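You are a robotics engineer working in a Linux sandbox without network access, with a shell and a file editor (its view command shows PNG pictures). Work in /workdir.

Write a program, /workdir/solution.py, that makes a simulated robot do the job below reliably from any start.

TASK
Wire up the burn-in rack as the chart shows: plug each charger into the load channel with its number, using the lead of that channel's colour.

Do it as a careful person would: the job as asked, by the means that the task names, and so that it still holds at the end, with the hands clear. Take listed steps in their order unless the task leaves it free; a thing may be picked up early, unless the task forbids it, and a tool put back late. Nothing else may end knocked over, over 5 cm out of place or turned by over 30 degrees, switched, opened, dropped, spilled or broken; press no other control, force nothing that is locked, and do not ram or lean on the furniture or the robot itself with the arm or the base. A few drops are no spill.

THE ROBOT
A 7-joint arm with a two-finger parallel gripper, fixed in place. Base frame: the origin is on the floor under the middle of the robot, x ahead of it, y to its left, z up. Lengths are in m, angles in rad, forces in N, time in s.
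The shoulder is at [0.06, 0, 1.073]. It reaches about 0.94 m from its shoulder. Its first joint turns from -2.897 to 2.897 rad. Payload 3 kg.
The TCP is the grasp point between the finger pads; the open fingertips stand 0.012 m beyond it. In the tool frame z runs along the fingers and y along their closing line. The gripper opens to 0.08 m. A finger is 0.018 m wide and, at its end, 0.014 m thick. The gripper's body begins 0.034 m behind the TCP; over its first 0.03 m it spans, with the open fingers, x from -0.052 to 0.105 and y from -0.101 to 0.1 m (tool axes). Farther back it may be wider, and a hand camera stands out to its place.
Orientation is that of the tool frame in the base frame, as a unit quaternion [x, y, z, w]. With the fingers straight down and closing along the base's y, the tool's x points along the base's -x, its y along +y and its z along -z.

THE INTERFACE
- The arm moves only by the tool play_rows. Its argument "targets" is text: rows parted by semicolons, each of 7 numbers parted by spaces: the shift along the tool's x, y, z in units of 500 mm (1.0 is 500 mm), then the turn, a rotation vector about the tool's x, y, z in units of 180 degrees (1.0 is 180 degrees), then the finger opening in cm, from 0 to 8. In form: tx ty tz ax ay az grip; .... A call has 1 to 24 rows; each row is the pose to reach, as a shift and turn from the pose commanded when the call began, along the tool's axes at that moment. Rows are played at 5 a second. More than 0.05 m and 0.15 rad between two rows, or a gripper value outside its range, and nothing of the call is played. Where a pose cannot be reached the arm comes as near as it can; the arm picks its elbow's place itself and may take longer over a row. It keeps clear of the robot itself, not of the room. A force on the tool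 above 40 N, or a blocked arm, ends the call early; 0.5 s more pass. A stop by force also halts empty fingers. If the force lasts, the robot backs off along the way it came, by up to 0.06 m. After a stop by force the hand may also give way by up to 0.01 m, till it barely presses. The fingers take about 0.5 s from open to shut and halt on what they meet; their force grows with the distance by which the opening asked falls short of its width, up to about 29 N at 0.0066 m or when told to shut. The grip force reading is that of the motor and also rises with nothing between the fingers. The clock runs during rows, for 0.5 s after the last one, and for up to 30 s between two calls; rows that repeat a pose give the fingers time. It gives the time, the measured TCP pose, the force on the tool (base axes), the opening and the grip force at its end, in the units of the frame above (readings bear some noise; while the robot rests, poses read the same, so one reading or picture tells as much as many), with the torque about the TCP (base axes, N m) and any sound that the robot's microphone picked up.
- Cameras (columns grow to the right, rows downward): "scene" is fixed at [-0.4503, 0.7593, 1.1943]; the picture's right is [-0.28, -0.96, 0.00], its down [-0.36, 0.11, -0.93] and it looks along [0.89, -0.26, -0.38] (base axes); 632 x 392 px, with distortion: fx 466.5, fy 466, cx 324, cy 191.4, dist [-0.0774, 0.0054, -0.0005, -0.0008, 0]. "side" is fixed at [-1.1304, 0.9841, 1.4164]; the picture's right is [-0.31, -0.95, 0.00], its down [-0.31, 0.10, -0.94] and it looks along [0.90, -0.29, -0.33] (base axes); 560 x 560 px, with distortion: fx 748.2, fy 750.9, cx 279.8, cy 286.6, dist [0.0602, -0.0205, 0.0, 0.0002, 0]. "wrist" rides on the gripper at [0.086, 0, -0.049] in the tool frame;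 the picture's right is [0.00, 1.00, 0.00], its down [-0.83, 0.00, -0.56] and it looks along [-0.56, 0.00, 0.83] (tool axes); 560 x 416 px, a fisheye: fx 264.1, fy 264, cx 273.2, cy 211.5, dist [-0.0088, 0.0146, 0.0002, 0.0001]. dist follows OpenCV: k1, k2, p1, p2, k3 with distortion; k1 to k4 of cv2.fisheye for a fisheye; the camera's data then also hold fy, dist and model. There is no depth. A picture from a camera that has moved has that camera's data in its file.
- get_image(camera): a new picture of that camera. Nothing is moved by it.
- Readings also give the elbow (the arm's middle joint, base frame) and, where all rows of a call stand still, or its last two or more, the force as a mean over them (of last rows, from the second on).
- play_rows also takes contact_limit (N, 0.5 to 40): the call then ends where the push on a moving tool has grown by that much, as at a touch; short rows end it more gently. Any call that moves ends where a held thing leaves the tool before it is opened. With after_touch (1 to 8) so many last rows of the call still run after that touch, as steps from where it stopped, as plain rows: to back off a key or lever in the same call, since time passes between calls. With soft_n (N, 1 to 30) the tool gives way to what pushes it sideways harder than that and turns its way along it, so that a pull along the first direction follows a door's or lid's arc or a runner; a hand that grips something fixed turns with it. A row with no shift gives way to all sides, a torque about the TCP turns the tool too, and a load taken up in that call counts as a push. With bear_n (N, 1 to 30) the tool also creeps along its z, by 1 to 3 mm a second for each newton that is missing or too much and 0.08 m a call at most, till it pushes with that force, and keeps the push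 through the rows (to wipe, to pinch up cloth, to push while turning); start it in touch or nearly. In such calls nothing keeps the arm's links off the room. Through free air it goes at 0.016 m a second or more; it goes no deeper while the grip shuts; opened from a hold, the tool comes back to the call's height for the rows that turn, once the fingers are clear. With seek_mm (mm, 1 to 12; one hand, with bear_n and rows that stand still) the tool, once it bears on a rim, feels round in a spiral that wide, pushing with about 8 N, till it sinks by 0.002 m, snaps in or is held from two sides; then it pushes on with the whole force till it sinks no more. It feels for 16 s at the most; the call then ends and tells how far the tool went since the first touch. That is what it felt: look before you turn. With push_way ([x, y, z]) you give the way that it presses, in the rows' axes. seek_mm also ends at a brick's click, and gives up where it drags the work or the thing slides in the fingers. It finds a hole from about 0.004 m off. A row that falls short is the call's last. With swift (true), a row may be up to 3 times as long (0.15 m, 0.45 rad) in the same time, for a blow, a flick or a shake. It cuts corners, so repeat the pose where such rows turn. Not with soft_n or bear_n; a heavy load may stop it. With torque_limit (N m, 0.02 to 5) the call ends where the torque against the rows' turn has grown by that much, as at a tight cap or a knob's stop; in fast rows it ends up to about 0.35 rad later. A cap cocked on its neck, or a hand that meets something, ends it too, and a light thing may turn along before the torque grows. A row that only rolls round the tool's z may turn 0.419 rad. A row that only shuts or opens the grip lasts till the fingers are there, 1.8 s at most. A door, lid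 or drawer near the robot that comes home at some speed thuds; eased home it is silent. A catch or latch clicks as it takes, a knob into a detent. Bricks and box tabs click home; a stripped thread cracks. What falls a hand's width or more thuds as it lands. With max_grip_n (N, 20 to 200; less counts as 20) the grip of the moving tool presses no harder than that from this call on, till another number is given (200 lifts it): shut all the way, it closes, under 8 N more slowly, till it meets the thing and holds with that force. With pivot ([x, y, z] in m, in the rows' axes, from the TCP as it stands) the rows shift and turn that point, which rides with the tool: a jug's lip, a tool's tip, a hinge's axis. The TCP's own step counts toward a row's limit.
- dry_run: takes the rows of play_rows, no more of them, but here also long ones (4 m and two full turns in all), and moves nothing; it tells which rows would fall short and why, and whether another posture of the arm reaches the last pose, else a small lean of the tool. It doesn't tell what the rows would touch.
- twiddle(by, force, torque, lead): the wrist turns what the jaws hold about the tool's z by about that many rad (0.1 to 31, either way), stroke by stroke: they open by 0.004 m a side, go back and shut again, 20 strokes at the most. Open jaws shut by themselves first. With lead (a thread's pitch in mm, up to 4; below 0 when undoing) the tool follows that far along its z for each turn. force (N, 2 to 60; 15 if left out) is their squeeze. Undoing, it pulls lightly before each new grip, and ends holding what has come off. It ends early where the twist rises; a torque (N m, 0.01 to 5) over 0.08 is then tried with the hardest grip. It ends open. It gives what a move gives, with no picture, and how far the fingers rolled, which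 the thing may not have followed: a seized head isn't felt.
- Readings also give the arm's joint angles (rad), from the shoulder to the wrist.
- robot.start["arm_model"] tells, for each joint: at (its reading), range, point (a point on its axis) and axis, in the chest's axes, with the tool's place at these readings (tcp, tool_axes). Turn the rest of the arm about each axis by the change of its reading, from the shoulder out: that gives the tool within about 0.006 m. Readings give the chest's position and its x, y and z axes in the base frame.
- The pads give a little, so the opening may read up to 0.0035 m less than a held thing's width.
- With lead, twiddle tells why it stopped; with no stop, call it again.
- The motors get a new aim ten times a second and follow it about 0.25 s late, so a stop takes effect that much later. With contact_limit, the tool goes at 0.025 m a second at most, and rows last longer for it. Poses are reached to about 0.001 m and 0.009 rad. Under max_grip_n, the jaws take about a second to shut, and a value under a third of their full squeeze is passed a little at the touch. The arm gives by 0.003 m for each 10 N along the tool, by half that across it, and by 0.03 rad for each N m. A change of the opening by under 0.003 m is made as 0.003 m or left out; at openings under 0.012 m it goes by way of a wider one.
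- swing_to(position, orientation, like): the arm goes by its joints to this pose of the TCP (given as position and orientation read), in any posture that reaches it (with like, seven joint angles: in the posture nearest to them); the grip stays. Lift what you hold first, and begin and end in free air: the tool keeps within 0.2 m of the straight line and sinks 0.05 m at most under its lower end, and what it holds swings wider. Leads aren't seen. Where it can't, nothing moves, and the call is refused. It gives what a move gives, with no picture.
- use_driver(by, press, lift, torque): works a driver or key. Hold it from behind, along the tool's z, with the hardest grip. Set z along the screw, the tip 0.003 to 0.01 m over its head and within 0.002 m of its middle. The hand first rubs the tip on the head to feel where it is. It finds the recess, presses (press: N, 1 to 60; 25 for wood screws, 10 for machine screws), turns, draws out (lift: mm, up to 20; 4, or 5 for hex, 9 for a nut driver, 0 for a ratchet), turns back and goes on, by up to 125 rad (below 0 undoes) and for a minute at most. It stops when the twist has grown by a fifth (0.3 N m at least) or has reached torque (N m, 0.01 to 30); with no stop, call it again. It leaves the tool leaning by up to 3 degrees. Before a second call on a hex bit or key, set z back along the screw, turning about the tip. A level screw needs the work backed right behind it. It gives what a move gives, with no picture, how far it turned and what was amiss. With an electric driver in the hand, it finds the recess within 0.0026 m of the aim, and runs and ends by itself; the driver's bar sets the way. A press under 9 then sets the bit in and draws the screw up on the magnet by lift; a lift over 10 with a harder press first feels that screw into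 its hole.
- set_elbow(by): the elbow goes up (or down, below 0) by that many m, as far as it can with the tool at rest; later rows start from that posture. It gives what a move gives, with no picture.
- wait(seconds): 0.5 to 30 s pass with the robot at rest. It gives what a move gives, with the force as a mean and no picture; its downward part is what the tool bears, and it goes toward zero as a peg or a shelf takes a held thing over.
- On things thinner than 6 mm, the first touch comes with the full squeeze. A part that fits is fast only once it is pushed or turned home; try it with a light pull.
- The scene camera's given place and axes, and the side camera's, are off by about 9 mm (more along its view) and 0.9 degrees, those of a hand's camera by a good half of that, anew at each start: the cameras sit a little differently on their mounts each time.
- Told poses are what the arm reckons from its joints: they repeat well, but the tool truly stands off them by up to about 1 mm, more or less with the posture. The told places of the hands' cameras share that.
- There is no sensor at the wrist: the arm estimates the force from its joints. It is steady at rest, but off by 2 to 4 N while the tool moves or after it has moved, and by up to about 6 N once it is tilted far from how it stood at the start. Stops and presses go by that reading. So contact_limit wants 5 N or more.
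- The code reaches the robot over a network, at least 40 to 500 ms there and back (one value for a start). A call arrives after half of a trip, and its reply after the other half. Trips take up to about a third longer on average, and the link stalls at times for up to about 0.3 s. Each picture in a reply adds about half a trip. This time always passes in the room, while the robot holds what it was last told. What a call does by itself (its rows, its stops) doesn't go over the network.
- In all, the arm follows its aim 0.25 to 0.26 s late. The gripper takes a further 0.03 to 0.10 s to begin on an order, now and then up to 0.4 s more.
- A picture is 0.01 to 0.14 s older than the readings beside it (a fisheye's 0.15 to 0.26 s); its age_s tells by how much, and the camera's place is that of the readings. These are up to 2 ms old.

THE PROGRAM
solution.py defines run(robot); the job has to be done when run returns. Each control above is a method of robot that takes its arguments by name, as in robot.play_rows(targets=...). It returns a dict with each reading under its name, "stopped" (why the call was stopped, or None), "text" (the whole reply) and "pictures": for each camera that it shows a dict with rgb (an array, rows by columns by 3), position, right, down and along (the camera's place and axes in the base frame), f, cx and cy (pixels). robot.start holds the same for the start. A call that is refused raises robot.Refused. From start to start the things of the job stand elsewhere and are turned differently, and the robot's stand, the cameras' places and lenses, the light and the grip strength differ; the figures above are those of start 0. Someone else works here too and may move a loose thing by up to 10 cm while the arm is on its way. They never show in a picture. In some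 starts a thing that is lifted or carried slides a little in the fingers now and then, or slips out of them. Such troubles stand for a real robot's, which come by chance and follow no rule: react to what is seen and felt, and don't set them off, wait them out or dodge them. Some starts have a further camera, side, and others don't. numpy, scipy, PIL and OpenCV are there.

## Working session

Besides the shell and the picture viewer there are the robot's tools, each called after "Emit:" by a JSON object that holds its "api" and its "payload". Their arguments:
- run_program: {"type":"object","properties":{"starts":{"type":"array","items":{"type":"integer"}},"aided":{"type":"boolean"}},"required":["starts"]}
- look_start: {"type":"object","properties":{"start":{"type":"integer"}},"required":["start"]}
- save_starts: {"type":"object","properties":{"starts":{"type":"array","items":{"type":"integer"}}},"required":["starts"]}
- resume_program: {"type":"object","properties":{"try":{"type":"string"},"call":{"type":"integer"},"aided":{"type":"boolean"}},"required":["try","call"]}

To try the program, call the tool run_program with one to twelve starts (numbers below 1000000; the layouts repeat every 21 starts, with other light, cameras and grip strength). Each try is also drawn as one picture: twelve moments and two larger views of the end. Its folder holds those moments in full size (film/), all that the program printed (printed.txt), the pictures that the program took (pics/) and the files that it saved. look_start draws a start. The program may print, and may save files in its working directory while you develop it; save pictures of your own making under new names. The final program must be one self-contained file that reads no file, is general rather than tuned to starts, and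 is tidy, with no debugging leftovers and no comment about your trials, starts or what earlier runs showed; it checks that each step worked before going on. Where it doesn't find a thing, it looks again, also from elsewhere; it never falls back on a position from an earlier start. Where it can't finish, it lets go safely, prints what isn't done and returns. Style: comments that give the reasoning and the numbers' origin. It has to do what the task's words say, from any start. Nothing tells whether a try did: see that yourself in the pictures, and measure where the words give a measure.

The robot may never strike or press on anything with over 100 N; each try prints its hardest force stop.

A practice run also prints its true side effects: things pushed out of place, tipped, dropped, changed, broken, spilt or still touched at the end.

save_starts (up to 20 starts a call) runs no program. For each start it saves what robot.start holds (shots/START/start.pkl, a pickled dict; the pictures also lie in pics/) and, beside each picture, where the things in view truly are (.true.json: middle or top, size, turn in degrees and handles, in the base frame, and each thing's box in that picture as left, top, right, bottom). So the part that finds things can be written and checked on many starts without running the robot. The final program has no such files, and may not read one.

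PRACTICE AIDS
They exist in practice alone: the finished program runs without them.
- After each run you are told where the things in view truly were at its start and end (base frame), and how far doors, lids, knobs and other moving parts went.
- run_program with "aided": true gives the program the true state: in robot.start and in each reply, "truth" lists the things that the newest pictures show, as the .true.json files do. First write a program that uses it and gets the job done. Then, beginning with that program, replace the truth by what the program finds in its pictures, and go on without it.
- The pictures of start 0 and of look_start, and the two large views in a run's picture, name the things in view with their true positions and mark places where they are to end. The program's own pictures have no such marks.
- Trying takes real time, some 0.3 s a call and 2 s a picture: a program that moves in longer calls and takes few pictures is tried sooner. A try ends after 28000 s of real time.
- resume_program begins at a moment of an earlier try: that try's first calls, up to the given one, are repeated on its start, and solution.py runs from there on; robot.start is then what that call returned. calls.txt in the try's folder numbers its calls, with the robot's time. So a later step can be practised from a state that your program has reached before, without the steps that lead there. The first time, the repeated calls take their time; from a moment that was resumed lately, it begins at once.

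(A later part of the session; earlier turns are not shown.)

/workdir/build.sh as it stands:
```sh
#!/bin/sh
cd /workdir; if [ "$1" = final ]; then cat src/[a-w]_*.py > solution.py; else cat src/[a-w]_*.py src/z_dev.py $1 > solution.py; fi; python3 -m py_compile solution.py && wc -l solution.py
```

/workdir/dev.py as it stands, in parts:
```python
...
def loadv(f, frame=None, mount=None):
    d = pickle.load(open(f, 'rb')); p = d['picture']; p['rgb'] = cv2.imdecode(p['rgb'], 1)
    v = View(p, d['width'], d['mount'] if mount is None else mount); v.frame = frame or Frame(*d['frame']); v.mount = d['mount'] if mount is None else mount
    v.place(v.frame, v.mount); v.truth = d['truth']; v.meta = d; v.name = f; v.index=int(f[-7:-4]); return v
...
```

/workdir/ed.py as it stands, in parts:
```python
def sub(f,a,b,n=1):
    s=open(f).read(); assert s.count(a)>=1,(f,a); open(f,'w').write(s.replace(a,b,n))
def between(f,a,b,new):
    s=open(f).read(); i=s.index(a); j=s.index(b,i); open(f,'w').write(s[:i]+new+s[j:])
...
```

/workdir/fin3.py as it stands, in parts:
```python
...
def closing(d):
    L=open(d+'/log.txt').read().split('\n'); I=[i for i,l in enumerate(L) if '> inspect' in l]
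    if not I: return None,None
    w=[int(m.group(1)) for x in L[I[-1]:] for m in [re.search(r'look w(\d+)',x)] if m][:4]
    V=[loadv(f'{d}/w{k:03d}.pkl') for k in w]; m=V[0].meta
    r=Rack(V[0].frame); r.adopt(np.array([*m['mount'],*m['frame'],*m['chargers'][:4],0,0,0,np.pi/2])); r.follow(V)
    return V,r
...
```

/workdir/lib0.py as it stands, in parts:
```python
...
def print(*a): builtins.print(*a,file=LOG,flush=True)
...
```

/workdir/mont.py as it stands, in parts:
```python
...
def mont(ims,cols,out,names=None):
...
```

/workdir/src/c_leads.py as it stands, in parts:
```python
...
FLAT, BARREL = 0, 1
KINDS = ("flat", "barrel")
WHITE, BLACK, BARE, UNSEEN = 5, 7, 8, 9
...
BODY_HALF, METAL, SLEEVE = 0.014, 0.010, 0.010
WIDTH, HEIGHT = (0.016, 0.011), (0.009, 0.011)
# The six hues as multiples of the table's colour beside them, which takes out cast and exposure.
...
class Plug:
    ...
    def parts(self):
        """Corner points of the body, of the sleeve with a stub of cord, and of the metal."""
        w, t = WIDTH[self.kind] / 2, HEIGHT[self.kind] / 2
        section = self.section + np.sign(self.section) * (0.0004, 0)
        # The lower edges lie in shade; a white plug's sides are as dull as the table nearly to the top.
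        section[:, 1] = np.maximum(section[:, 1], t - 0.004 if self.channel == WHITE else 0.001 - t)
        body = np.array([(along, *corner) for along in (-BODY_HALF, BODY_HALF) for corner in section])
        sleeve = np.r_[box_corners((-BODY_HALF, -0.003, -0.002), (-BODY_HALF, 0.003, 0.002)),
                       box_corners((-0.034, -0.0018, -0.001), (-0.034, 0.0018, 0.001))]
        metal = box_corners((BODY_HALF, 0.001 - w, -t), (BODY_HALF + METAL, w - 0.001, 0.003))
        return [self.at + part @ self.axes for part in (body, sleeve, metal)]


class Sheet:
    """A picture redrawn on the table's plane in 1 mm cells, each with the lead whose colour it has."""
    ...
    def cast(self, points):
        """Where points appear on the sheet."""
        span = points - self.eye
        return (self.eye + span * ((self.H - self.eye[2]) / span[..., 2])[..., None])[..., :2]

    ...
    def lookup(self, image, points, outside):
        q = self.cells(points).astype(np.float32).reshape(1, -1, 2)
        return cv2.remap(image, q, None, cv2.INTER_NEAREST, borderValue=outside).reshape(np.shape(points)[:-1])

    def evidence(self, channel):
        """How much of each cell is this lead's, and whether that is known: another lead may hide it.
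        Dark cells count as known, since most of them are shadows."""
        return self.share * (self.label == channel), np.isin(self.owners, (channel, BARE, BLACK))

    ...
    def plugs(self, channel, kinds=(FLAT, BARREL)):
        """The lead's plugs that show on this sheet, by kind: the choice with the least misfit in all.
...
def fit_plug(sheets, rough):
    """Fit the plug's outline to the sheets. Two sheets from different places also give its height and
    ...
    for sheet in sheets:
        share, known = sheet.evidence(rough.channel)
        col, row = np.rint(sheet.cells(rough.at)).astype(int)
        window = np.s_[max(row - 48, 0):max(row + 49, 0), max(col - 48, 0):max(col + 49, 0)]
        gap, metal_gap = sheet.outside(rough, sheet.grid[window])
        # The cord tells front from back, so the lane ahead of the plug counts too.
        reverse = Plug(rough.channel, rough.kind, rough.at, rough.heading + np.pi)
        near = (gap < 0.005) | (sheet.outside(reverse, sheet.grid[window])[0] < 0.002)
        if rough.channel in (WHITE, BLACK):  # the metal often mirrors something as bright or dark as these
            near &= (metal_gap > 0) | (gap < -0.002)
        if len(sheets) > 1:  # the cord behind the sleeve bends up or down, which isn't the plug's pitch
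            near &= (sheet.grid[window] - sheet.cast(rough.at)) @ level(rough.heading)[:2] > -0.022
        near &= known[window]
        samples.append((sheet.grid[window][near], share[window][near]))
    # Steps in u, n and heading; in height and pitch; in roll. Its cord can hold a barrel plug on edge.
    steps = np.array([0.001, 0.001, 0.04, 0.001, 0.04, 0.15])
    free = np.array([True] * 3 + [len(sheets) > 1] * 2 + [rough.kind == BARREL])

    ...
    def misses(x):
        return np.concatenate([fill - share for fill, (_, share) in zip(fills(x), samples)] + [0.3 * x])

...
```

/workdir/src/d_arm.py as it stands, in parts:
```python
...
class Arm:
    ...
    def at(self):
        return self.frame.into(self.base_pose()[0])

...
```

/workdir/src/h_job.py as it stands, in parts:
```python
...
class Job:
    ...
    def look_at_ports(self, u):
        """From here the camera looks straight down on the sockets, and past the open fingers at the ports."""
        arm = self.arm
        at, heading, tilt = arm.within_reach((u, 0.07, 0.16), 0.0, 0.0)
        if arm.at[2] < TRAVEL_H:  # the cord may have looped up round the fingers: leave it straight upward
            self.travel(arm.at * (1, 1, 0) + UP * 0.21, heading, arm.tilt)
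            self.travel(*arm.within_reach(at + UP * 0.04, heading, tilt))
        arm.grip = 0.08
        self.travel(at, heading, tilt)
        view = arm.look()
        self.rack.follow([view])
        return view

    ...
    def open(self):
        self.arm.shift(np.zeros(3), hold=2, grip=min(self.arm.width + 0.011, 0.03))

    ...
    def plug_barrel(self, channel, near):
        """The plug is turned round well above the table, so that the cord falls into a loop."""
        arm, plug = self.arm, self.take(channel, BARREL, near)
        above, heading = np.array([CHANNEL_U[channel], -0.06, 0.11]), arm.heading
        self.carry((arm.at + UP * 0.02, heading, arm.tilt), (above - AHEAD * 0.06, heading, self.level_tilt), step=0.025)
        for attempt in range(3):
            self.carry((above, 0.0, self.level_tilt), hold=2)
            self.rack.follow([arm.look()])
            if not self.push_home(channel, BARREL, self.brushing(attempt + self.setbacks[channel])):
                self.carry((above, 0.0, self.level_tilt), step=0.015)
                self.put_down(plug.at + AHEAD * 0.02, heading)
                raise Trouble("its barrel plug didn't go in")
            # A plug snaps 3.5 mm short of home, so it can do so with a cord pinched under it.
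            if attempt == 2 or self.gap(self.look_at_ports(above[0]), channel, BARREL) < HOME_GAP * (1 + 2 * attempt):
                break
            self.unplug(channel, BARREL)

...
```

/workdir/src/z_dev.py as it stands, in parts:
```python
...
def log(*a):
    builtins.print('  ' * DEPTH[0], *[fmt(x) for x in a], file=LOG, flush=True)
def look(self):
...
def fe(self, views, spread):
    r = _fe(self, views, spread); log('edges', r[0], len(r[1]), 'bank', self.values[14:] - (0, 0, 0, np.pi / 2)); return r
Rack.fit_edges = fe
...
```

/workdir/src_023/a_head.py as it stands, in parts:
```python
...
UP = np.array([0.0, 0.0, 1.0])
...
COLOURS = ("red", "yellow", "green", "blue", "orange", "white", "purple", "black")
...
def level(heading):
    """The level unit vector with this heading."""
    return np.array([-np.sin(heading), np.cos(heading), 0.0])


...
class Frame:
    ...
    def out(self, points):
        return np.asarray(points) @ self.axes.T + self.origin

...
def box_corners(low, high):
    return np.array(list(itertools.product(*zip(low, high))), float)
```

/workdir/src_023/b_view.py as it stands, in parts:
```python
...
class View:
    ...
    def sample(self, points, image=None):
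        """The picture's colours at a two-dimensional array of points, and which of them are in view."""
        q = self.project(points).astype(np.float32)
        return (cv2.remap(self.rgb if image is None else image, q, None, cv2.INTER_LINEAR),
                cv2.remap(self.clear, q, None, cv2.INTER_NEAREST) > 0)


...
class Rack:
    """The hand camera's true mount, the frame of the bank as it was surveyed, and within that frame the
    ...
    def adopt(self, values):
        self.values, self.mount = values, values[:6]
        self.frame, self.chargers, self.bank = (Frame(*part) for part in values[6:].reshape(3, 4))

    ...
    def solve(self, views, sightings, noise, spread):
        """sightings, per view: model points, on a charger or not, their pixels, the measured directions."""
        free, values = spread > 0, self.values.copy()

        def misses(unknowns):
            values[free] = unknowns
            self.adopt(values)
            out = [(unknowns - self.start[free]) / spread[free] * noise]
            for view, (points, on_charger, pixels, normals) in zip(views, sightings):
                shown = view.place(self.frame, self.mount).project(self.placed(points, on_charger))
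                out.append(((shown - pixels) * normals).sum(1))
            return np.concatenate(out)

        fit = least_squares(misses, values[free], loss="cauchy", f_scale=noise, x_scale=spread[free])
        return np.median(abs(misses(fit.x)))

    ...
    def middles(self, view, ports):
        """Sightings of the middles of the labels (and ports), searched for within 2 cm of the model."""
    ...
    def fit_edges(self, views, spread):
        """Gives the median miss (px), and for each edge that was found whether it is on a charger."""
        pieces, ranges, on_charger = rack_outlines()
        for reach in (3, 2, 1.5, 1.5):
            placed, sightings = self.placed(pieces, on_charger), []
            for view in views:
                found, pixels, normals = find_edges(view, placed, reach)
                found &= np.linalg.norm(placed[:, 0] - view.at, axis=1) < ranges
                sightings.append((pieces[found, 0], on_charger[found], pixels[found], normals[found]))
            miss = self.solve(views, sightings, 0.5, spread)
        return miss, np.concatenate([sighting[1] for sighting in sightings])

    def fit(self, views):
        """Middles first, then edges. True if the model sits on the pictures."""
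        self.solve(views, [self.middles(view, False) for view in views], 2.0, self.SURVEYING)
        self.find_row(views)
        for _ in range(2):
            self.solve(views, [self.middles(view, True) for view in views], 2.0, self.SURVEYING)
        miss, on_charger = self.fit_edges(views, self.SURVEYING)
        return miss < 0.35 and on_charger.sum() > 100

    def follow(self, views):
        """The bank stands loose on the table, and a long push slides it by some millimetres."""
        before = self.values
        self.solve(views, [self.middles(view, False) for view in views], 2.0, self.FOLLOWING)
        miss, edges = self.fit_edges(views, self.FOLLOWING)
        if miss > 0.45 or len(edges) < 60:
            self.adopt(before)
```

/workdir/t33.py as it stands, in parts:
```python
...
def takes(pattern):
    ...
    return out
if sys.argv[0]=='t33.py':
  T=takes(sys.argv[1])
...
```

```bash
cd /workdir; cat > t34.py <<'E'
exec(open('t33.py').read().split("if sys.argv[0]")[0])
def refit(t):
    V=[loadv(f"{t['d']}/w{k:03d}.pkl") for k in t['w']]
    S=[Sheet(V[0],t['at'],0.15),Sheet(V[1],t['at'],0.13)]
    now=S[1].plugs(t['ch'],(t['kind'],) if t['kind'] else (0,1)).get(t['kind'])
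    return V,S,(fit_plug(S,now) if now else None)
def overlay(V,S,p,old=None):
    row=[]
    for v,s in zip(V,S):
        c=(old if old is not None else p.at)*(1,1,0)+UP*0.005; a=level(p.heading); l=level(p.heading+np.pi/2)
        G=c+np.arange(36,-44,-.333)[:,None,None]*.001*a+np.arange(18,-18,-.333)[None,:,None]*.001*l
        im=np.clip(v.sample(G)[0][:,:,::-1]*(1.6 if p.channel==7 else 1.0),0,255).astype(np.uint8).copy()
        sh=s.lookup(s.evidence(p.channel)[0].astype(np.float32),G,0); im2=np.repeat(np.uint8(sh*255)[...,None],3,-1)
        for part in p.parts()[:1]:
            q=s.cast(part)-c[:2]; q=np.c_[(0.018-q@l[:2])/.000333,(0.036-q@a[:2])/.000333]
            for i in (im,im2): cv2.polylines(i,[cv2.convexHull(np.rint(q).astype(np.int32))],True,(0,200,255),1)
        row+=[im,im2]
    return np.hstack(row)
if sys.argv[0]=='t34.py':
  T=[t for t in takes(sys.argv[1]) if t['ch']==int(sys.argv[2]) and t['kind']==int(sys.argv[3])]; ims=[]
  for t in T:
    V,S,p=refit(t)
    if p is None: print('none'); continue
    err=(p.at-t['at'])@level(t['h'])*1000+t['went']-(1.0 if t['kind'] else 2.0)
    print(t['d'][-2:],t['w'],'old p %.2f r %.2f went %.1f first %d | new p %.2f r %.2f h %.1f m %.2f moved %.1f err %.1f'%(t['p'],t['r'],t['went'],t['first'],p.pitch,p.roll,p.at[2]*1000,p.misfit,(p.at-t['at'])@level(t['h'])*1000,err))
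    im=overlay(V,S,p); cv2.putText(im,t['d'][-2:]+' %.1f'%t['went'],(2,12),0,.45,(0,255,255),1); ims.append(im)
  mont(ims[:16],4,'v/a.png')
E
python3 t34.py 'runs/029_*' 7 1
```

```text
43 [54, 55] old p 0.02 r 0.30 went -2.9 first 0 | new p 0.02 r 0.29 h 5.8 m 0.08 moved 0.1 err -3.8
52 [152, 153] old p 0.05 r 0.35 went nan first 0 | new p 0.05 r 0.35 h 5.9 m 0.13 moved -0.8 err nan
52 [159, 160] old p -0.00 r 0.32 went -0.6 first 1 | new p 0.01 r 0.31 h 7.4 m 0.04 moved -0.1 err -1.7
53 [102, 103] old p -0.10 r 0.09 went -2.1 first 0 | new p -0.10 r 0.09 h 8.5 m 0.11 moved -0.0 err -3.1
54 [15, 16] old p -0.01 r 0.30 went -3.2 first 1 | new p -0.01 r 0.31 h 5.8 m 0.10 moved -0.5 err -4.7
55 [77, 78] old p 0.11 r -0.00 went -3.1 first 0 | new p 0.12 r -0.01 h 4.6 m 0.05 moved 0.7 err -3.4
56 [41, 42] old p -0.05 r 0.24 went -2.2 first 0 | new p -0.04 r 0.22 h 6.2 m 0.03 moved -0.1 err -3.3
57 [17, 18] old p 0.13 r 0.35 went nan first 0 | new p 0.11 r 0.35 h 5.9 m 0.11 moved 1.7 err nan
57 [24, 25] old p 0.00 r 0.35 went -1.3 first 1 | new p -0.00 r 0.35 h 8.1 m 0.04 moved 0.0 err -2.3
58 [61, 62] old p 0.06 r 0.28 went -2.8 first 1 | new p 0.06 r 0.28 h 5.7 m 0.14 moved 0.3 err -3.5
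59 [93, 94] old p 0.08 r 0.51 went nan first 0 | new p 0.07 r 0.53 h 6.4 m 0.09 moved 0.4 err nan
59 [100, 101] old p 0.08 r 0.95 went 4.5 first 0 | new p 0.06 r 0.96 h 7.0 m 0.04 moved -0.2 err 3.3
60 [21, 22] old p 0.09 r 0.66 went -1.0 first 1 | new p 0.07 r 0.66 h 6.6 m 0.05 moved -0.1 err -2.1
61 [15, 16] old p 0.07 r 0.29 went nan first 0 | new p 0.08 r 0.30 h 5.8 m 0.12 moved -0.4 err nan
61 [22, 23] old p -0.06 r 0.31 went 0.4 first 0 | new p -0.06 r 0.31 h 7.9 m 0.04 moved 0.0 err -0.6
62 [15, 16] old p 0.04 r 0.42 went -1.5 first 0 | new p 0.06 r 0.43 h 6.2 m 0.09 moved 0.4 err -2.1
```

View /workdir/v/a.png

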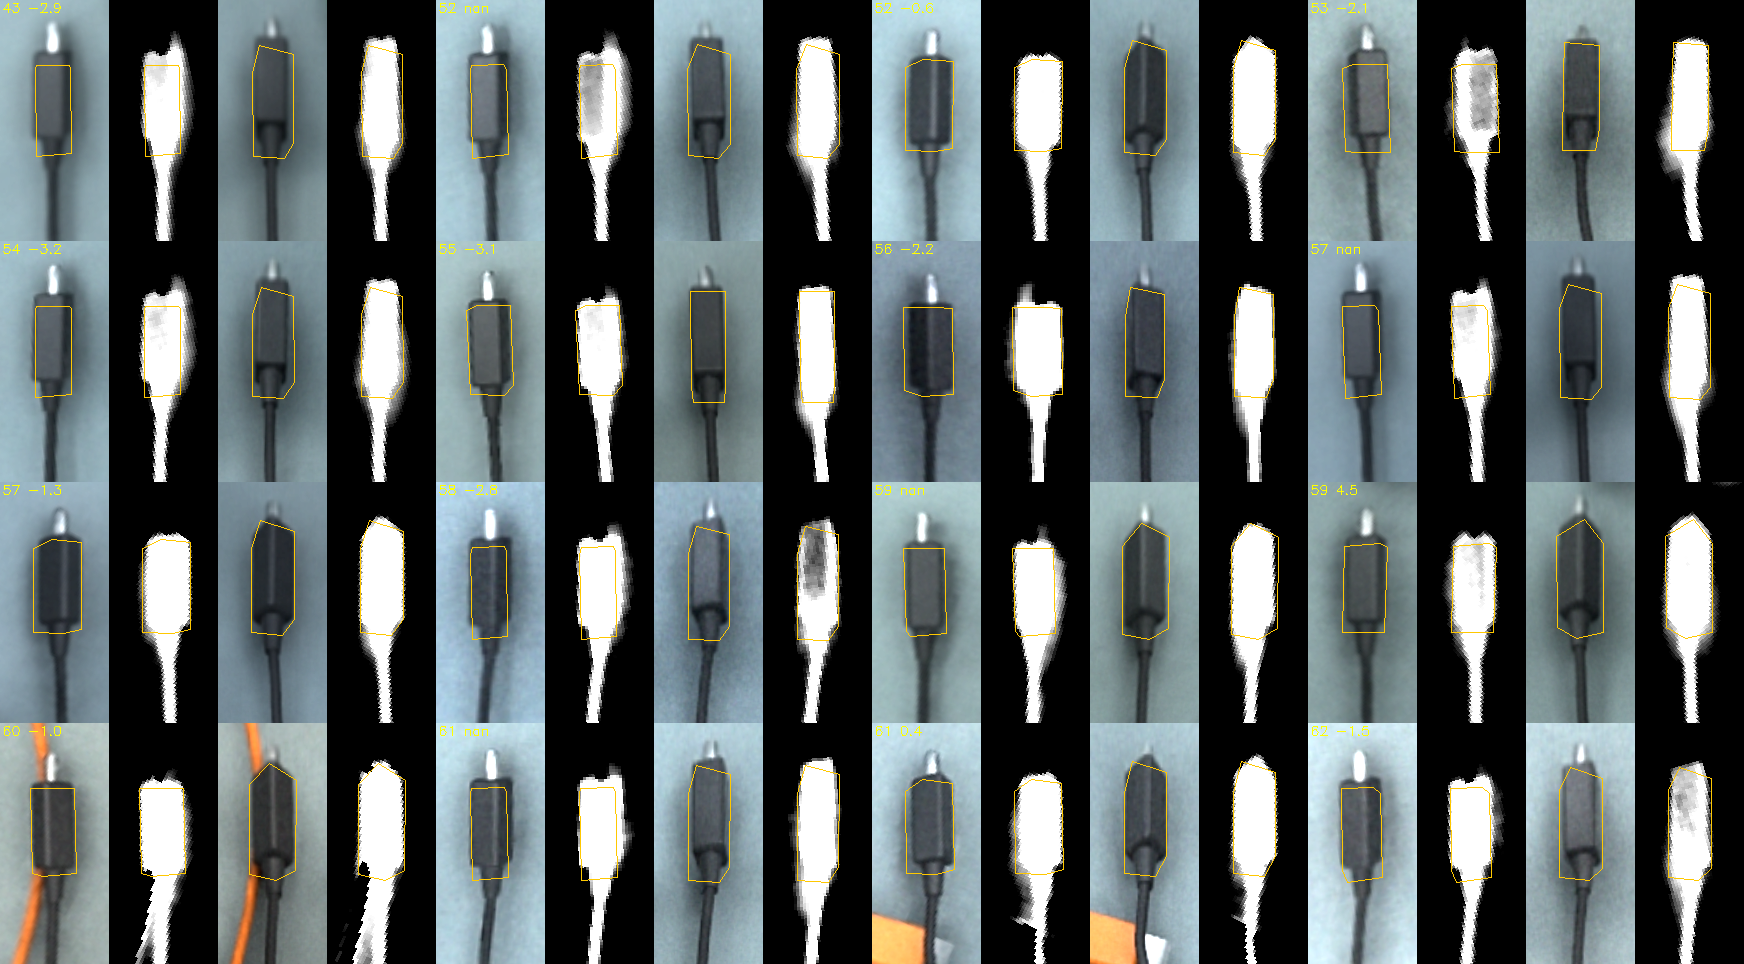

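```bash
cd /workdir; cp -r src src_029; cat ed.py; python3 - <<'E'
exec(open('/workdir/ed.py').read())
sub('src/c_leads.py','metal = box_corners((BODY_HALF, 0.001 - w, -t), (BODY_HALF + METAL, w - 0.001, 0.003))','metal = box_corners((BODY_HALF, -METAL_HALF[self.kind], -0.002), (BODY_HALF + METAL, METAL_HALF[self.kind], 0.002))') if False else None
E
python3 t34.py 'runs/029_*' 5 1
```

```text
def sub(f,a,b,n=1):
    s=open(f).read(); assert s.count(a)>=1,(f,a); open(f,'w').write(s.replace(a,b,n))
def between(f,a,b,new):
    s=open(f).read(); i=s.index(a); j=s.index(b,i); open(f,'w').write(s[:i]+new+s[j:])
J='src/h_job.py'
43 [74, 75] old p -0.07 r 0.05 went 3.0 first 1 | new p -0.07 r 0.05 h 4.8 m 0.07 moved 0.0 err 2.0
52 [99, 100] old p -0.14 r 0.01 went nan first 0 | new p -0.14 r 0.01 h 5.3 m 0.07 moved -0.0 err nan
52 [106, 107] old p -0.17 r 0.04 went nan first 0 | new p -0.17 r 0.04 h 4.9 m 0.08 moved 0.0 err nan
52 [113, 114] old p -0.12 r 0.10 went 5.0 first 0 | new p -0.12 r 0.10 h 6.6 m 0.03 moved 0.1 err 4.1
53 [112, 113] old p -0.07 r 0.05 went 2.1 first 0 | new p -0.07 r 0.05 h 4.7 m 0.07 moved -0.1 err 1.0
54 [93, 94] old p -0.10 r 0.06 went 2.2 first 0 | new p -0.09 r 0.06 h 5.8 m 0.05 moved 0.0 err 1.2
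55 [87, 88] old p -0.05 r 0.02 went 0.1 first 1 | new p -0.06 r 0.02 h 4.8 m 0.06 moved 0.2 err -0.7
56 [61, 62] old p -0.06 r 0.02 went 0.9 first 1 | new p -0.07 r 0.02 h 5.3 m 0.05 moved 0.1 err 0.0
57 [88, 89] old p -0.09 r 0.34 went 2.5 first 0 | new p -0.07 r 0.35 h 6.0 m 0.06 moved 0.0 err 1.5
58 [91, 92] old p -0.07 r 0.06 went 2.2 first 1 | new p -0.07 r 0.06 h 5.7 m 0.05 moved -0.0 err 1.2
59 [153, 154] old p -0.19 r -0.00 went 1.9 first 0 | new p -0.19 r 0.00 h 7.7 m 0.05 moved -0.1 err 0.8
60 [163, 164] old p -0.11 r 0.06 went 4.0 first 0 | new p -0.12 r 0.06 h 4.8 m 0.05 moved -0.0 err 3.0
61 [58, 59] old p -0.08 r 0.01 went 2.3 first 1 | new p -0.08 r 0.01 h 5.0 m 0.04 moved 0.0 err 1.3
62 [43, 44] old p -0.11 r 0.31 went 3.6 first 0 | new p -0.11 r 0.31 h 7.2 m 0.03 moved 0.1 err 2.7
```

View /workdir/v/a.png

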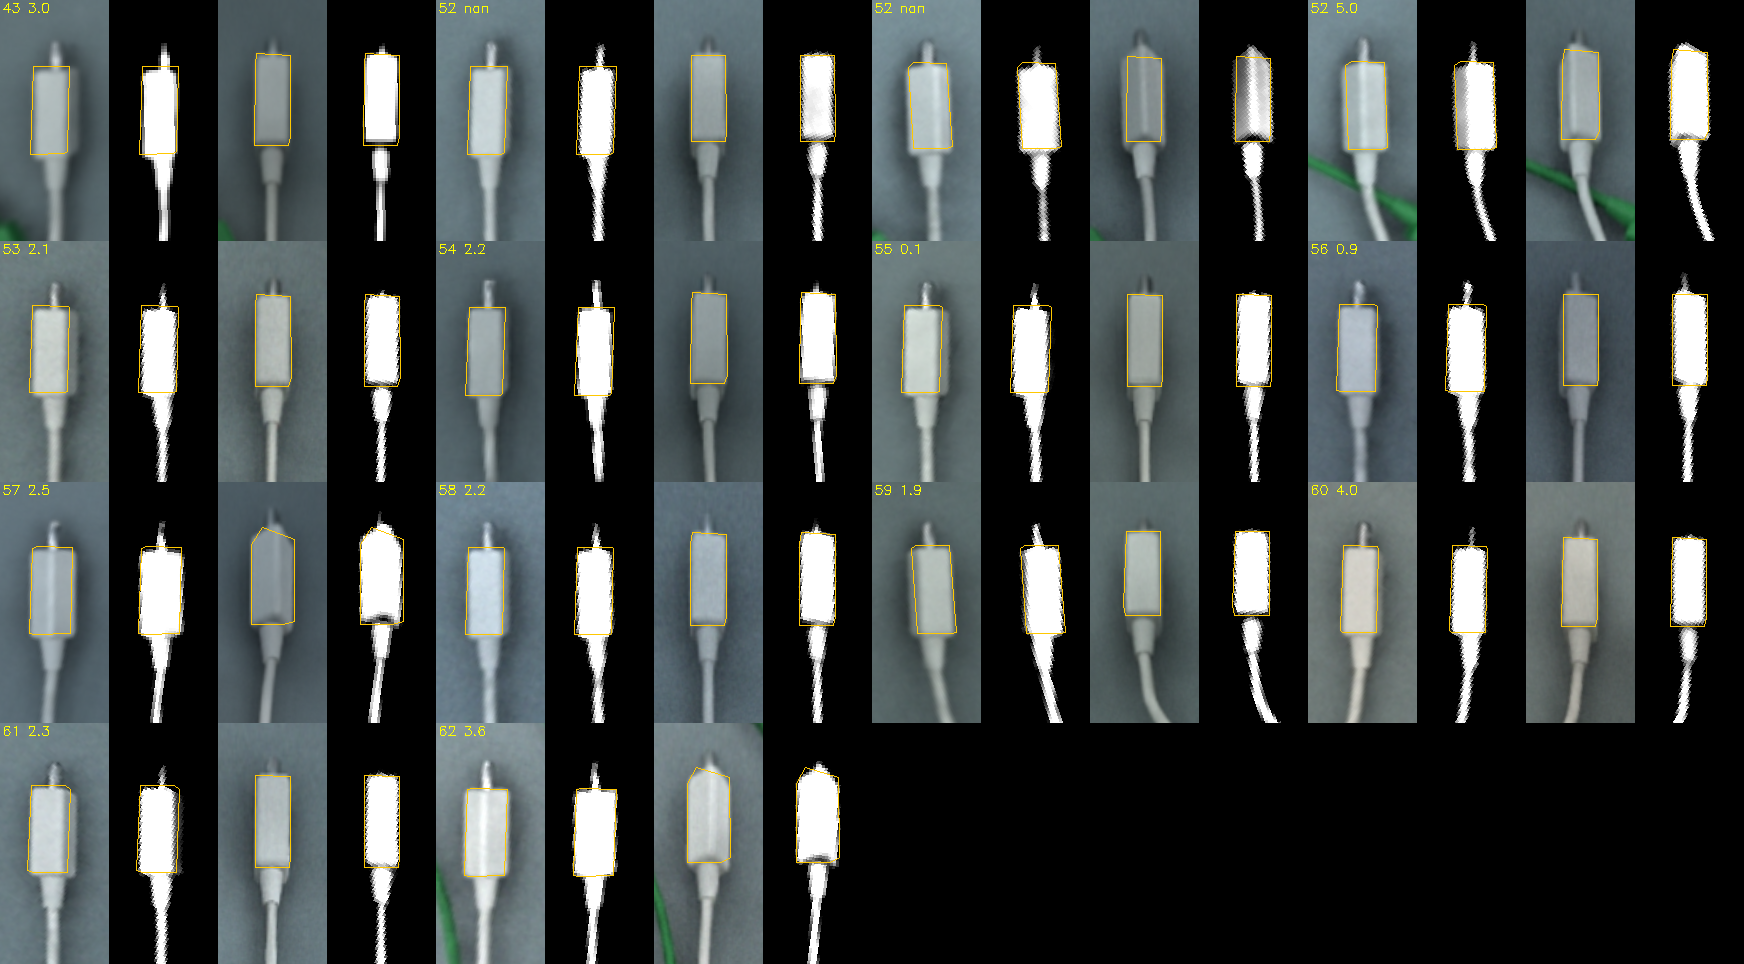

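```bash
cd /workdir; python3 - <<'E'
exec(open('/workdir/ed.py').read())
C='src/c_leads.py'
sub(C,'metal = box_corners((BODY_HALF, 0.001 - w, -t), (BODY_HALF + METAL, w - 0.001, 0.003))','metal = box_corners((BODY_HALF, -METAL_HALF[self.kind], -0.002), (BODY_HALF + METAL, METAL_HALF[self.kind], 0.002))')
sub(C,'WIDTH, HEIGHT = (0.016, 0.011), (0.009, 0.011)','WIDTH, HEIGHT, METAL_HALF = (0.016, 0.011), (0.009, 0.011), [0.007, 0.003]\nWSIDE = [0.004]')
sub(C,'t - 0.004 if self.channel','t - WSIDE[0] if self.channel')
sub(C,'w, t = WIDTH[self.kind] / 2, HEIGHT[self.kind] / 2','t = HEIGHT[self.kind] / 2')
E
cat > t35.py <<'E'
exec(open('t34.py').read().split("if sys.argv[0]=='t34.py'")[0])
T=takes('runs/029_*')
def stats(ch,kind,label):
    E=[]
    for t in T:
        if t['ch']==ch and t['kind']==kind:
            if 'S' not in t: t['S']=refit(t)[1]
            S=t['S']; now=S[1].plugs(ch,(kind,) if kind else (0,1)).get(kind)
            if not now: E.append([np.nan]*4); continue
            p=fit_plug(S,now)
            E.append([(p.at-t['at'])@level(t['h'])*1000+t['went']-(1.0 if kind else 2.0),p.pitch,p.at[2]*1000,p.misfit,(p.at-t['at'])@level(t['h'])*1000])
    E=np.array(E); print(label,COLOURS[ch],KINDS[kind],'along %.1f+-%.1f pitch %.3f+-%.3f h %.1f+-%.1f mis %.3f max %.2f'%(np.nanmedian(E[:,0]),np.nanstd(E[:,0]),np.nanmean(E[:,1]),np.nanstd(E[:,1]),np.nanmean(E[:,2]),np.nanstd(E[:,2]),np.nanmean(E[:,3]),np.nanmax(E[:,3])), 'moved',E[:,4].round(1),flush=True)
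if sys.argv[0]=='t35.py':
  for mh in (0.003,0.002,0.0001):
    METAL_HALF[1]=mh; stats(7,1,mh)
  stats(7,0,''); stats(2,1,''); stats(2,0,'')
  METAL_HALF[1]=0.002
  for ws in (0.004,0.0025,0.001):
    WSIDE[0]=ws; stats(5,1,ws); stats(5,0,ws)
E
python3 t35.py
```

```text
0.003 black barrel along -1.8+-1.9 pitch 0.041+-0.065 h 6.3+-0.9 mis 0.088 max 0.15 moved [1.9 1.  0.6 1.4 1.2 1.8 0.6 3.7 0.4 1.3 0.9 1.  0.9 1.  0.8 1.4]
0.002 black barrel along -1.2+-1.9 pitch 0.040+-0.068 h 6.3+-0.9 mis 0.089 max 0.16 moved [2.7 1.6 0.7 2.  2.3 2.1 0.7 4.5 0.9 2.1 1.3 1.5 1.2 1.8 1.1 2.2]
0.0001 black barrel along -0.7+-1.9 pitch 0.032+-0.063 h 6.3+-0.8 mis 0.089 max 0.16 moved [3.2 2.1 1.  3.1 2.6 2.2 0.8 5.3 1.3 2.1 1.6 1.8 1.6 2.5 1.3 2.5]
 black flat along -0.3+-0.6 pitch 0.002+-0.021 h 3.6+-0.3 mis 0.029 max 0.04 moved [ 0.1 -0.   0.1  0.5  0.1  0.1  0.   0.  -0.   0.2  0.1  0.1 -0.2]
 green barrel along -0.2+-0.8 pitch -0.032+-0.056 h 5.8+-0.9 mis 0.040 max 0.08 moved [ 0.1 -0.1 -0.   0.  -0.1  0.  -0.   0.1  0.  -0.   0.  -0.1]
 green flat along 0.2+-0.5 pitch -0.016+-0.017 h 4.1+-0.3 mis 0.030 max 0.05 moved [ 0.  -0.1 -0.   0.   0.  -0.1  0.1 -0.  -0.   0.   0.  -0. ]
0.004 white barrel along 1.1+-1.2 pitch -0.103+-0.039 h 5.7+-0.9 mis 0.053 max 0.08 moved [-0.4 -0.1 -0.3 -0.3 -0.6 -0.  -0.1 -0.2 -0.  -0.1 -0.2 -0.1 -0.4 -0.1]Traceback (most recent call last):
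  File "/workdir/t35.py", line 19, in <module>
    WSIDE[0]=ws; stats(5,1,ws); stats(5,0,ws)
                                ~~~~~^^^^^^^^
  File "/workdir/t35.py", line 12, in stats
    E=np.array(E); print(label,COLOURS[ch],KINDS[kind],'along %.1f+-%.1f pitch %.3f+-%.3f h %.1f+-%.1f mis %.3f max %.2f'%(np.nanmedian(E[:,0]),np.nanstd(E[:,0]),np.nanmean(E[:,1]),np.nanstd(E[:,1]),np.nanmean(E[:,2]),np.nanstd(E[:,2]),np.nanmean(E[:,3]),np.nanmax(E[:,3])), 'moved',E[:,4].round(1),flush=True)
ValueError: setting an array element with a sequence. The requested array has an inhomogeneous shape after 1 dimensions. The detected shape was (12,) + inhomogeneous part.
```

```bash
cd /workdir; sed -i 's/E.append(\[np.nan\]\*4)/E.append([np.nan]*5)/' t35.py; sed -i "s/now=S\[1\].plugs(ch,(kind,) if kind else (0,1)).get(kind)/now=S[1].plugs(ch,(kind,) if kind else (0,1)).get(kind)/" t35.py; cat > t36.py <<'E'
exec(open('t35.py').read().split("if sys.argv[0]=='t35.py'")[0])
METAL_HALF[1]=0.002
for ws in (0.004,0.0025,0.0015,0.0005):
    WSIDE[0]=ws; stats(5,1,ws); stats(5,0,ws)
E
python3 t36.py; python3 t34.py 'runs/029_*' 5 0
```

```text
0.004 white barrel along 1.1+-1.2 pitch -0.103+-0.039 h 5.7+-0.9 mis 0.053 max 0.08 moved [-0.4 -0.1 -0.3 -0.3 -0.6 -0.  -0.1 -0.2 -0.  -0.1 -0.2 -0.1 -0.4 -0.1]
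0.004 white flat along 1.0+-2.1 pitch -0.105+-0.099 h 4.1+-0.7 mis 0.042 max 0.11 moved [-0.1 -0.   0.1 -0.2 -0.1  0.1 -0.  -0.   nan  0.1 -0.1 -0.1]
0.0025 white barrel along 1.0+-1.2 pitch -0.082+-0.040 h 5.4+-0.9 mis 0.045 max 0.08 moved [-0.6 -0.2 -0.6 -0.3 -0.6 -0.2  0.  -0.1 -0.1 -0.1 -0.  -0.2 -0.4 -0.1]
0.0025 white flat along 0.4+-2.0 pitch -0.077+-0.088 h 4.0+-0.7 mis 0.037 max 0.11 moved [-0.6 -0.6 -0.6 -0.7 -0.7 -0.4 -0.5 -0.6 -0.3 -0.6 -0.4 -0.7]
0.0015 white barrel along 1.0+-1.3 pitch -0.059+-0.041 h 5.3+-0.7 mis 0.044 max 0.08 moved [-0.4 -0.2 -0.7 -0.3 -0.6 -0.2 -0.2 -0.3 -0.2 -0.2 -0.2 -0.7 -0.7 -0. ]
0.0015 white flat along 0.1+-1.9 pitch -0.060+-0.083 h 3.9+-0.6 mis 0.037 max 0.11 moved [-0.9 -0.9 -0.9 -1.  -1.  -0.6 -0.7 -1.  -0.7 -1.  -0.7 -1.2]
0.0005 white barrel along 1.0+-1.2 pitch -0.044+-0.039 h 5.2+-0.6 mis 0.049 max 0.09 moved [-0.8  0.  -0.9 -0.2 -0.8 -0.3 -0.2 -0.2 -0.4 -0.2 -0.1 -0.6 -0.7 -0.1]
0.0005 white flat along -0.1+-5.4 pitch -0.038+-0.083 h 3.8+-0.7 mis 0.062 max 0.24 moved [-1.1 -1.1 16.9 -1.3 -1.4 -0.7 -0.7 -1.3 -1.  -1.6 -0.8 -1.4]
43 [72, 73] old p -0.11 r 0.00 went 6.3 first 0 | new p -0.11 r 0.00 h 4.2 m 0.03 moved -0.1 err 4.2
52 [97, 98] old p -0.06 r 0.00 went 3.0 first 1 | new p -0.06 r 0.00 h 3.5 m 0.02 moved -0.0 err 1.0
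53 [110, 111] old p -0.08 r 0.00 went 3.3 first 0 | new p -0.09 r 0.00 h 4.1 m 0.04 moved 0.1 err 1.4
54 [91, 92] old p -0.07 r 0.00 went 3.2 first 1 | new p -0.08 r 0.00 h 3.6 m 0.03 moved -0.2 err 1.0
55 [85, 86] old p -0.08 r 0.00 went 3.7 first 1 | new p -0.10 r 0.00 h 3.5 m 0.04 moved -0.1 err 1.6
56 [59, 60] old p -0.05 r 0.00 went 2.3 first 1 | new p -0.05 r 0.00 h 3.6 m 0.04 moved 0.1 err 0.4
57 [86, 87] old p -0.09 r 0.00 went 0.6 first 1 | new p -0.08 r 0.00 h 5.0 m 0.04 moved -0.0 err -1.4
58 [89, 90] old p -0.06 r 0.00 went -0.3 first 1 | new p -0.06 r 0.00 h 4.0 m 0.05 moved -0.0 err -2.3
none
60 [161, 162] old p -0.41 r 0.00 went 7.3 first 0 | new p -0.41 r 0.00 h 5.9 m 0.11 moved 0.1 err 5.4
61 [56, 57] old p -0.08 r 0.00 went 2.2 first 1 | new p -0.06 r 0.00 h 4.5 m 0.05 moved -0.1 err 0.1
62 [41, 42] old p -0.05 r 0.00 went 3.6 first 1 | new p -0.06 r 0.00 h 3.5 m 0.03 moved -0.1 err 1.5
```

View /workdir/v/a.png

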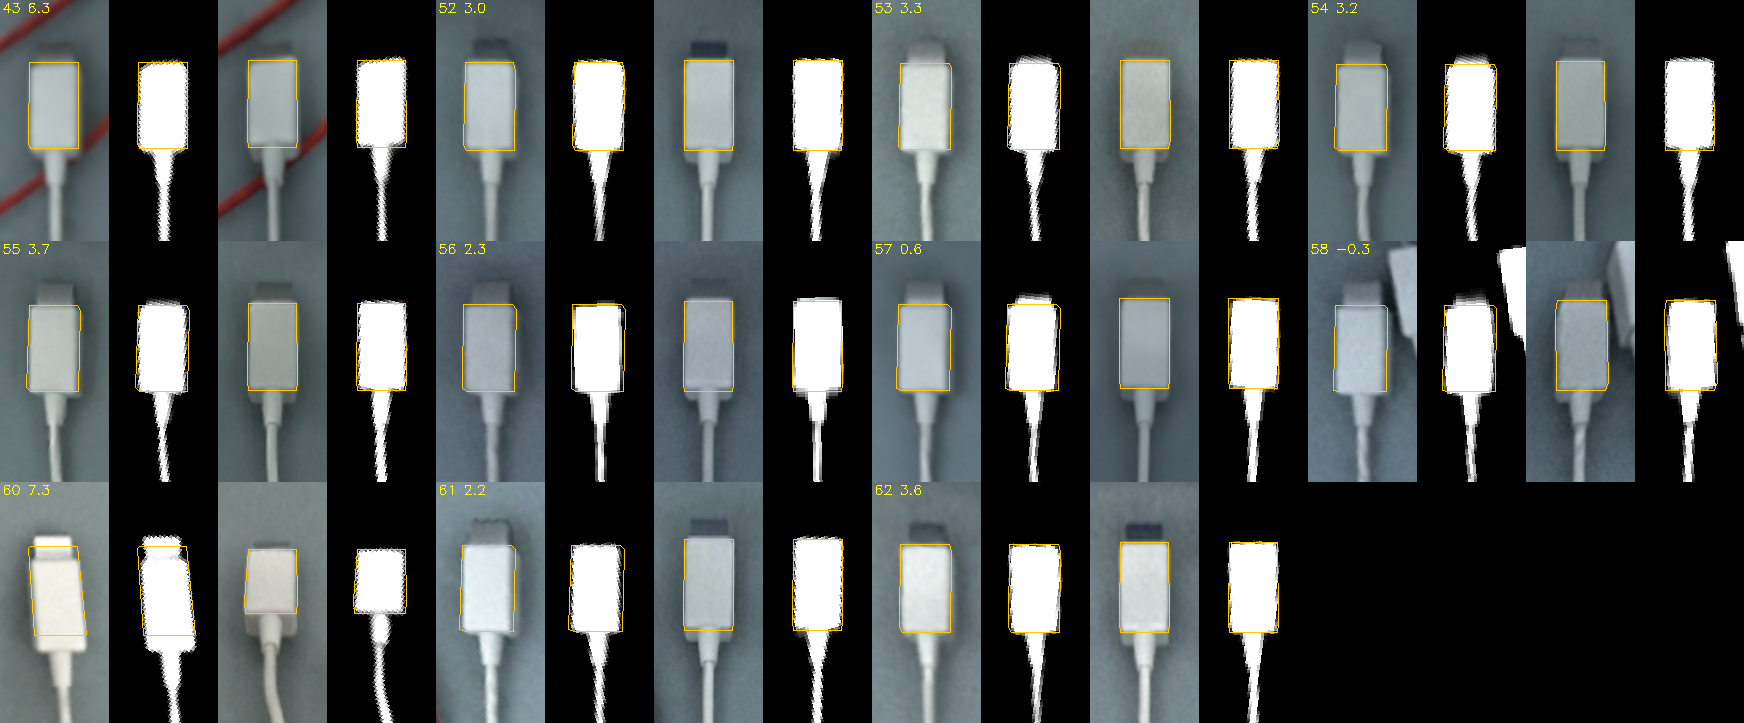

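```bash
cd /workdir; python3 - <<'E'
exec(open('/workdir/ed.py').read())
C='src/c_leads.py'
sub(C,'WIDTH, HEIGHT, METAL_HALF = (0.016, 0.011), (0.009, 0.011), [0.007, 0.003]\nWSIDE = [0.004]','WIDTH, HEIGHT, METAL_WIDTH = (0.016, 0.011), (0.009, 0.011), (0.013, 0.004)')
sub(C,'t - WSIDE[0] if self.channel','t - 0.0015 if self.channel')
sub(C,'t = HEIGHT[self.kind] / 2\n','w, t = METAL_WIDTH[self.kind] / 2, HEIGHT[self.kind] / 2\n')
sub(C,'metal = box_corners((BODY_HALF, -METAL_HALF[self.kind], -0.002), (BODY_HALF + METAL, METAL_HALF[self.kind], 0.002))','metal = box_corners((BODY_HALF, -w, -0.003), (BODY_HALF + METAL, w, 0.003))')
sub(C,'''        if rough.channel in (WHITE, BLACK):  # the metal often mirrors something as bright or dark as these
''','''        # The metal often mirrors something as bright as the white lead; a flat blade can also look black.
        if rough.channel == WHITE or (rough.channel, rough.kind) == (BLACK, FLAT):
''')
B='src/b_view.py'
between(B,'    def follow(self, views):','\n\n' if False else '            self.adopt(before)\n','''    def follow(self, view):
        """The bank stands loose on the table, and a long push slides it by some millimetres. Its labels
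        show that, but one that is half hidden misleads: so the edges are fitted both from the labels and
        from the last pose, and the fit that meets more of them is kept."""
        before, fits = self.values, []
        for from_labels in (False, True):
            if from_labels:
                self.solve([view], [self.middles(view, False)], 2.0, self.FOLLOWING)
            fits.append(((self.fit_edges([view], self.FOLLOWING)[0] < 0.6).sum(), self.values))
        met, values = max(fits, key=lambda fit: fit[0])
        self.adopt(values if met > 50 else before)
@@''')
sub(B,'@@            self.adopt(before)\n','')
sub(B,'''        return np.median(abs(misses(fit.x)))''','''        return abs(misses(fit.x))[free.sum():]''')
sub(B,'''"""sightings, per view: model points, on a charger or not, their pixels, the measured directions."""''','''"""sightings, per view: model points, on a charger or not, their pixels, the measured directions.
        Gives what each then misses by (px)."""''')
sub(B,'''"""Gives the median miss (px), and for each edge that was found whether it is on a charger."""''','''"""Gives for each edge that was found its miss (px), and whether it is on a charger."""''')
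sub(B,'''            miss = self.solve(views, sightings, 0.5, spread)
        return miss,''','''            misses = self.solve(views, sightings, 0.5, spread)
        return misses,''')
sub(B,'''        miss, on_charger = self.fit_edges(views, self.SURVEYING)
        return miss < 0.35''','''        misses, on_charger = self.fit_edges(views, self.SURVEYING)
        return np.median(misses) < 0.35''')
sub(J,'self.rack.follow([view])','self.rack.follow(view)')
sub(J,'self.rack.follow([arm.look()])','self.rack.follow(arm.look())')
sub('src/z_dev.py',"log('edges', r[0], len(r[1]),","log('edges', np.median(r[0]) if len(r[0]) else 9, len(r[1]), (r[0] < 0.6).sum(),")
sub('fin3.py','r.follow(V)','[r.follow(v) for v in V[:3]]')
E
cat > t37.py <<'E'
exec(open('dev.py').read())
_fe=Rack.fit_edges; LAST=[]
def fe(self,views,spread):
    r=_fe(self,views,spread); LAST.append(((r[0]<0.6).sum(),(~r[1][r[0]<0.6]).sum())); return r
Rack.fit_edges=fe
for d in sys.argv[1:]:
    L=open(d+'/log.txt').read().split('\n'); r=None; out=[]
    for i,l in enumerate(L):
        m=re.search(r'look w(\d+)',l)
        if m and 'edges' in L[i+1] and int(m.group(1))>9:
            v=loadv(f'{d}/w{int(m.group(1)):03d}.pkl'); mm=v.meta
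            if r is None: r=Rack(v.frame); r.adopt(np.array([*mm['mount'],*mm['frame'],*mm['chargers'][:4],0,0,0,np.pi/2]))
            LAST.clear(); r.follow(v); b=r.values[14:]-(0,0,0,np.pi/2); u=mm['at'][0]
            out.append('%s%d/%d:%.1f,%.1f'%('^' if mm['at'][1]>0 else '',LAST[0][1],LAST[1][1],b[0]*1000,(b[1]+b[3]*u)*1000)+'(%.0f)'%(b[3]*1000))
    print(d[-2:],' '.join(out),flush=True)
E
python3 t37.py runs/029_start52 runs/029_start57 runs/029_start59 runs/029_start61 runs/029_start62 runs/029_start55
```

```text
52 88/88:-0.3,-1.5(1) ^96/100:-0.1,0.4(-1) 94/93:0.2,0.6(-1) ^97/98:-0.1,0.8(-1) ^87/87:-0.1,0.6(-3) ^131/136:0.1,0.6(0) ^142/138:0.4,-0.2(-0) ^85/87:0.4,0.4(1) 76/76:0.5,0.8(-3) ^73/71:-0.1,0.7(-3) 108/52:-0.2,0.2(-1) ^100/94:0.2,0.4(1) ^81/81:0.2,0.6(-2) ^137/133:-0.0,0.6(-0) ^136/134:-0.0,0.1(0) ^96/96:0.1,0.0(-2) 159/159:0.2,-0.1(1) ^137/136:-0.0,-0.2(1) 132/130:0.1,0.2(0) 139/31:0.5,0.3(1) 133/133:0.0,0.1(2) ^130/130:0.3,0.2(-0) ^87/90:-0.4,0.7(-5) ^118/119:0.0,0.3(-2) ^132/135:0.1,0.2(1) ^91/89:0.4,-0.0(-0) 154/154:0.2,0.4(2) ^134/131:-0.1,0.3(-1) 135/134:0.0,0.6(0) ^115/114:-0.2,0.4(-4) 82/83:-0.2,0.6(2) 78/79:0.6,0.1(0) ^76/76:0.6,0.9(3) ^84/84:-0.0,0.6(-3) ^105/109:-0.1,0.4(-3) ^138/133:-0.1,0.0(-1) ^86/94:0.3,0.5(0)
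57 90/90:0.1,0.3(3) 63/80:0.6,9.2(22) ^78/79:0.6,8.4(16) 80/80:0.7,9.0(22) ^68/73:0.5,8.6(17) 81/81:1.1,8.7(21) ^87/87:0.8,1.4(17) ^127/127:0.9,3.9(20) ^125/126:0.6,5.7(21) ^80/78:0.7,8.4(21) 105/104:0.7,7.5(17) ^82/82:1.1,7.9(21) 92/92:1.0,1.3(15) 97/97:1.0,0.6(17) ^74/74:0.6,1.9(14) 120/120:0.5,2.2(17) ^97/92:0.6,3.0(15) 138/138:1.2,3.8(8) ^121/121:0.7,3.9(17) 125/125:0.6,6.5(16) ^109/108:0.8,6.5(18) 150/150:0.7,4.5(17) ^129/120:0.6,4.7(17) 121/121:1.0,6.2(7) ^99/130:0.7,5.5(17) ^78/77:-0.0,2.6(4) ^105/115:0.7,3.9(14) ^114/117:0.8,6.1(19) ^90/93:0.5,8.2(17)
59 124/18:0.2,-0.2(-0) ^92/94:-0.3,0.5(-1) 97/97:0.4,0.1(-2) ^74/75:-0.4,0.3(1) 149/60:0.5,0.1(-2) ^125/130:-0.1,0.7(-1) 137/136:0.4,0.9(2) ^128/124:0.0,0.9(-0) 167/167:0.3,-0.3(-0) ^128/122:-0.5,0.1(-2) 88/88:-0.0,0.6(3) 84/86:0.1,1.6(5) ^88/82:0.2,2.7(4) 83/84:0.5,3.1(10) ^81/79:0.1,3.1(7) ^77/80:-0.1,0.9(1) ^120/110:0.2,1.4(5) ^130/114:0.1,1.6(4) ^78/79:0.2,2.9(6) 91/91:0.6,2.3(-3) ^88/85:0.1,2.5(4) 128/128:0.7,1.7(5) ^114/101:0.1,1.5(4) ^74/79:-0.0,0.9(2) ^109/114:0.0,1.7(4) ^121/122:0.1,1.6(4) ^84/77:0.3,2.5(3)
61 96/96:-0.3,0.2(4) 83/41:0.1,6.2(17) ^93/92:0.7,5.6(10) 107/109:0.3,4.8(13) ^102/99:0.4,4.8(14) 161/63:0.4,3.5(12) ^136/130:0.4,3.2(13) 137/34:0.3,3.9(13) ^126/130:0.6,4.3(15) 141/140:0.7,2.3(14) ^112/113:0.6,2.2(10) 158/158:0.6,2.7(14) ^131/132:0.6,3.2(11) 96/21:0.7,1.8(12) ^83/82:1.0,1.8(12) 90/46:0.8,0.9(11) ^71/71:0.9,1.0(12) 79/44:0.7,0.7(10) ^78/76:0.7,1.7(9) ^81/80:0.5,1.8(8) ^131/133:0.5,3.3(10) ^118/121:0.5,4.0(11) ^82/85:0.4,5.5(11)
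62 73/73:0.1,0.6(1) ^82/78:-0.1,0.7(0) 91/26:0.3,0.6(-8) ^108/111:0.3,1.0(4) 125/125:0.0,0.5(1) ^129/113:-0.2,0.3(1) 137/137:0.1,0.5(1) ^148/148:-0.2,0.3(1) 142/142:0.1,0.6(1) ^136/136:-0.2,0.1(-1) 82/82:0.3,-0.1(1) ^119/119:0.0,-0.2(2) 135/135:-0.1,0.3(2) ^108/111:-0.0,0.4(-2) 87/29:-0.2,-0.1(-9) ^132/133:-0.2,0.2(1) ^120/122:0.0,-0.0(1) ^123/124:-0.2,0.2(0) ^121/122:0.0,-0.0(1) ^86/84:0.1,1.1(4)
55 91/91:0.4,0.1(-1) ^107/109:0.2,0.1(1) 121/120:0.8,-0.1(-8) ^82/83:0.0,0.4(-0) 147/147:0.3,-0.4(1) ^108/108:0.1,0.2(-1) 159/159:0.3,-0.2(1) ^140/136:0.0,0.2(-1) 147/147:0.4,0.0(-3) ^133/131:0.2,0.0(3) 90/89:0.1,0.2(4) ^79/79:0.4,0.3(2) 134/134:0.1,0.2(3) ^118/118:0.3,0.1(1) 101/102:0.5,0.2(-7) ^93/88:0.0,0.2(3) ^106/104:0.0,0.2(0) ^112/114:0.0,0.3(1) ^114/105:-0.0,0.1(3) ^88/86:0.6,0.4(4)
```

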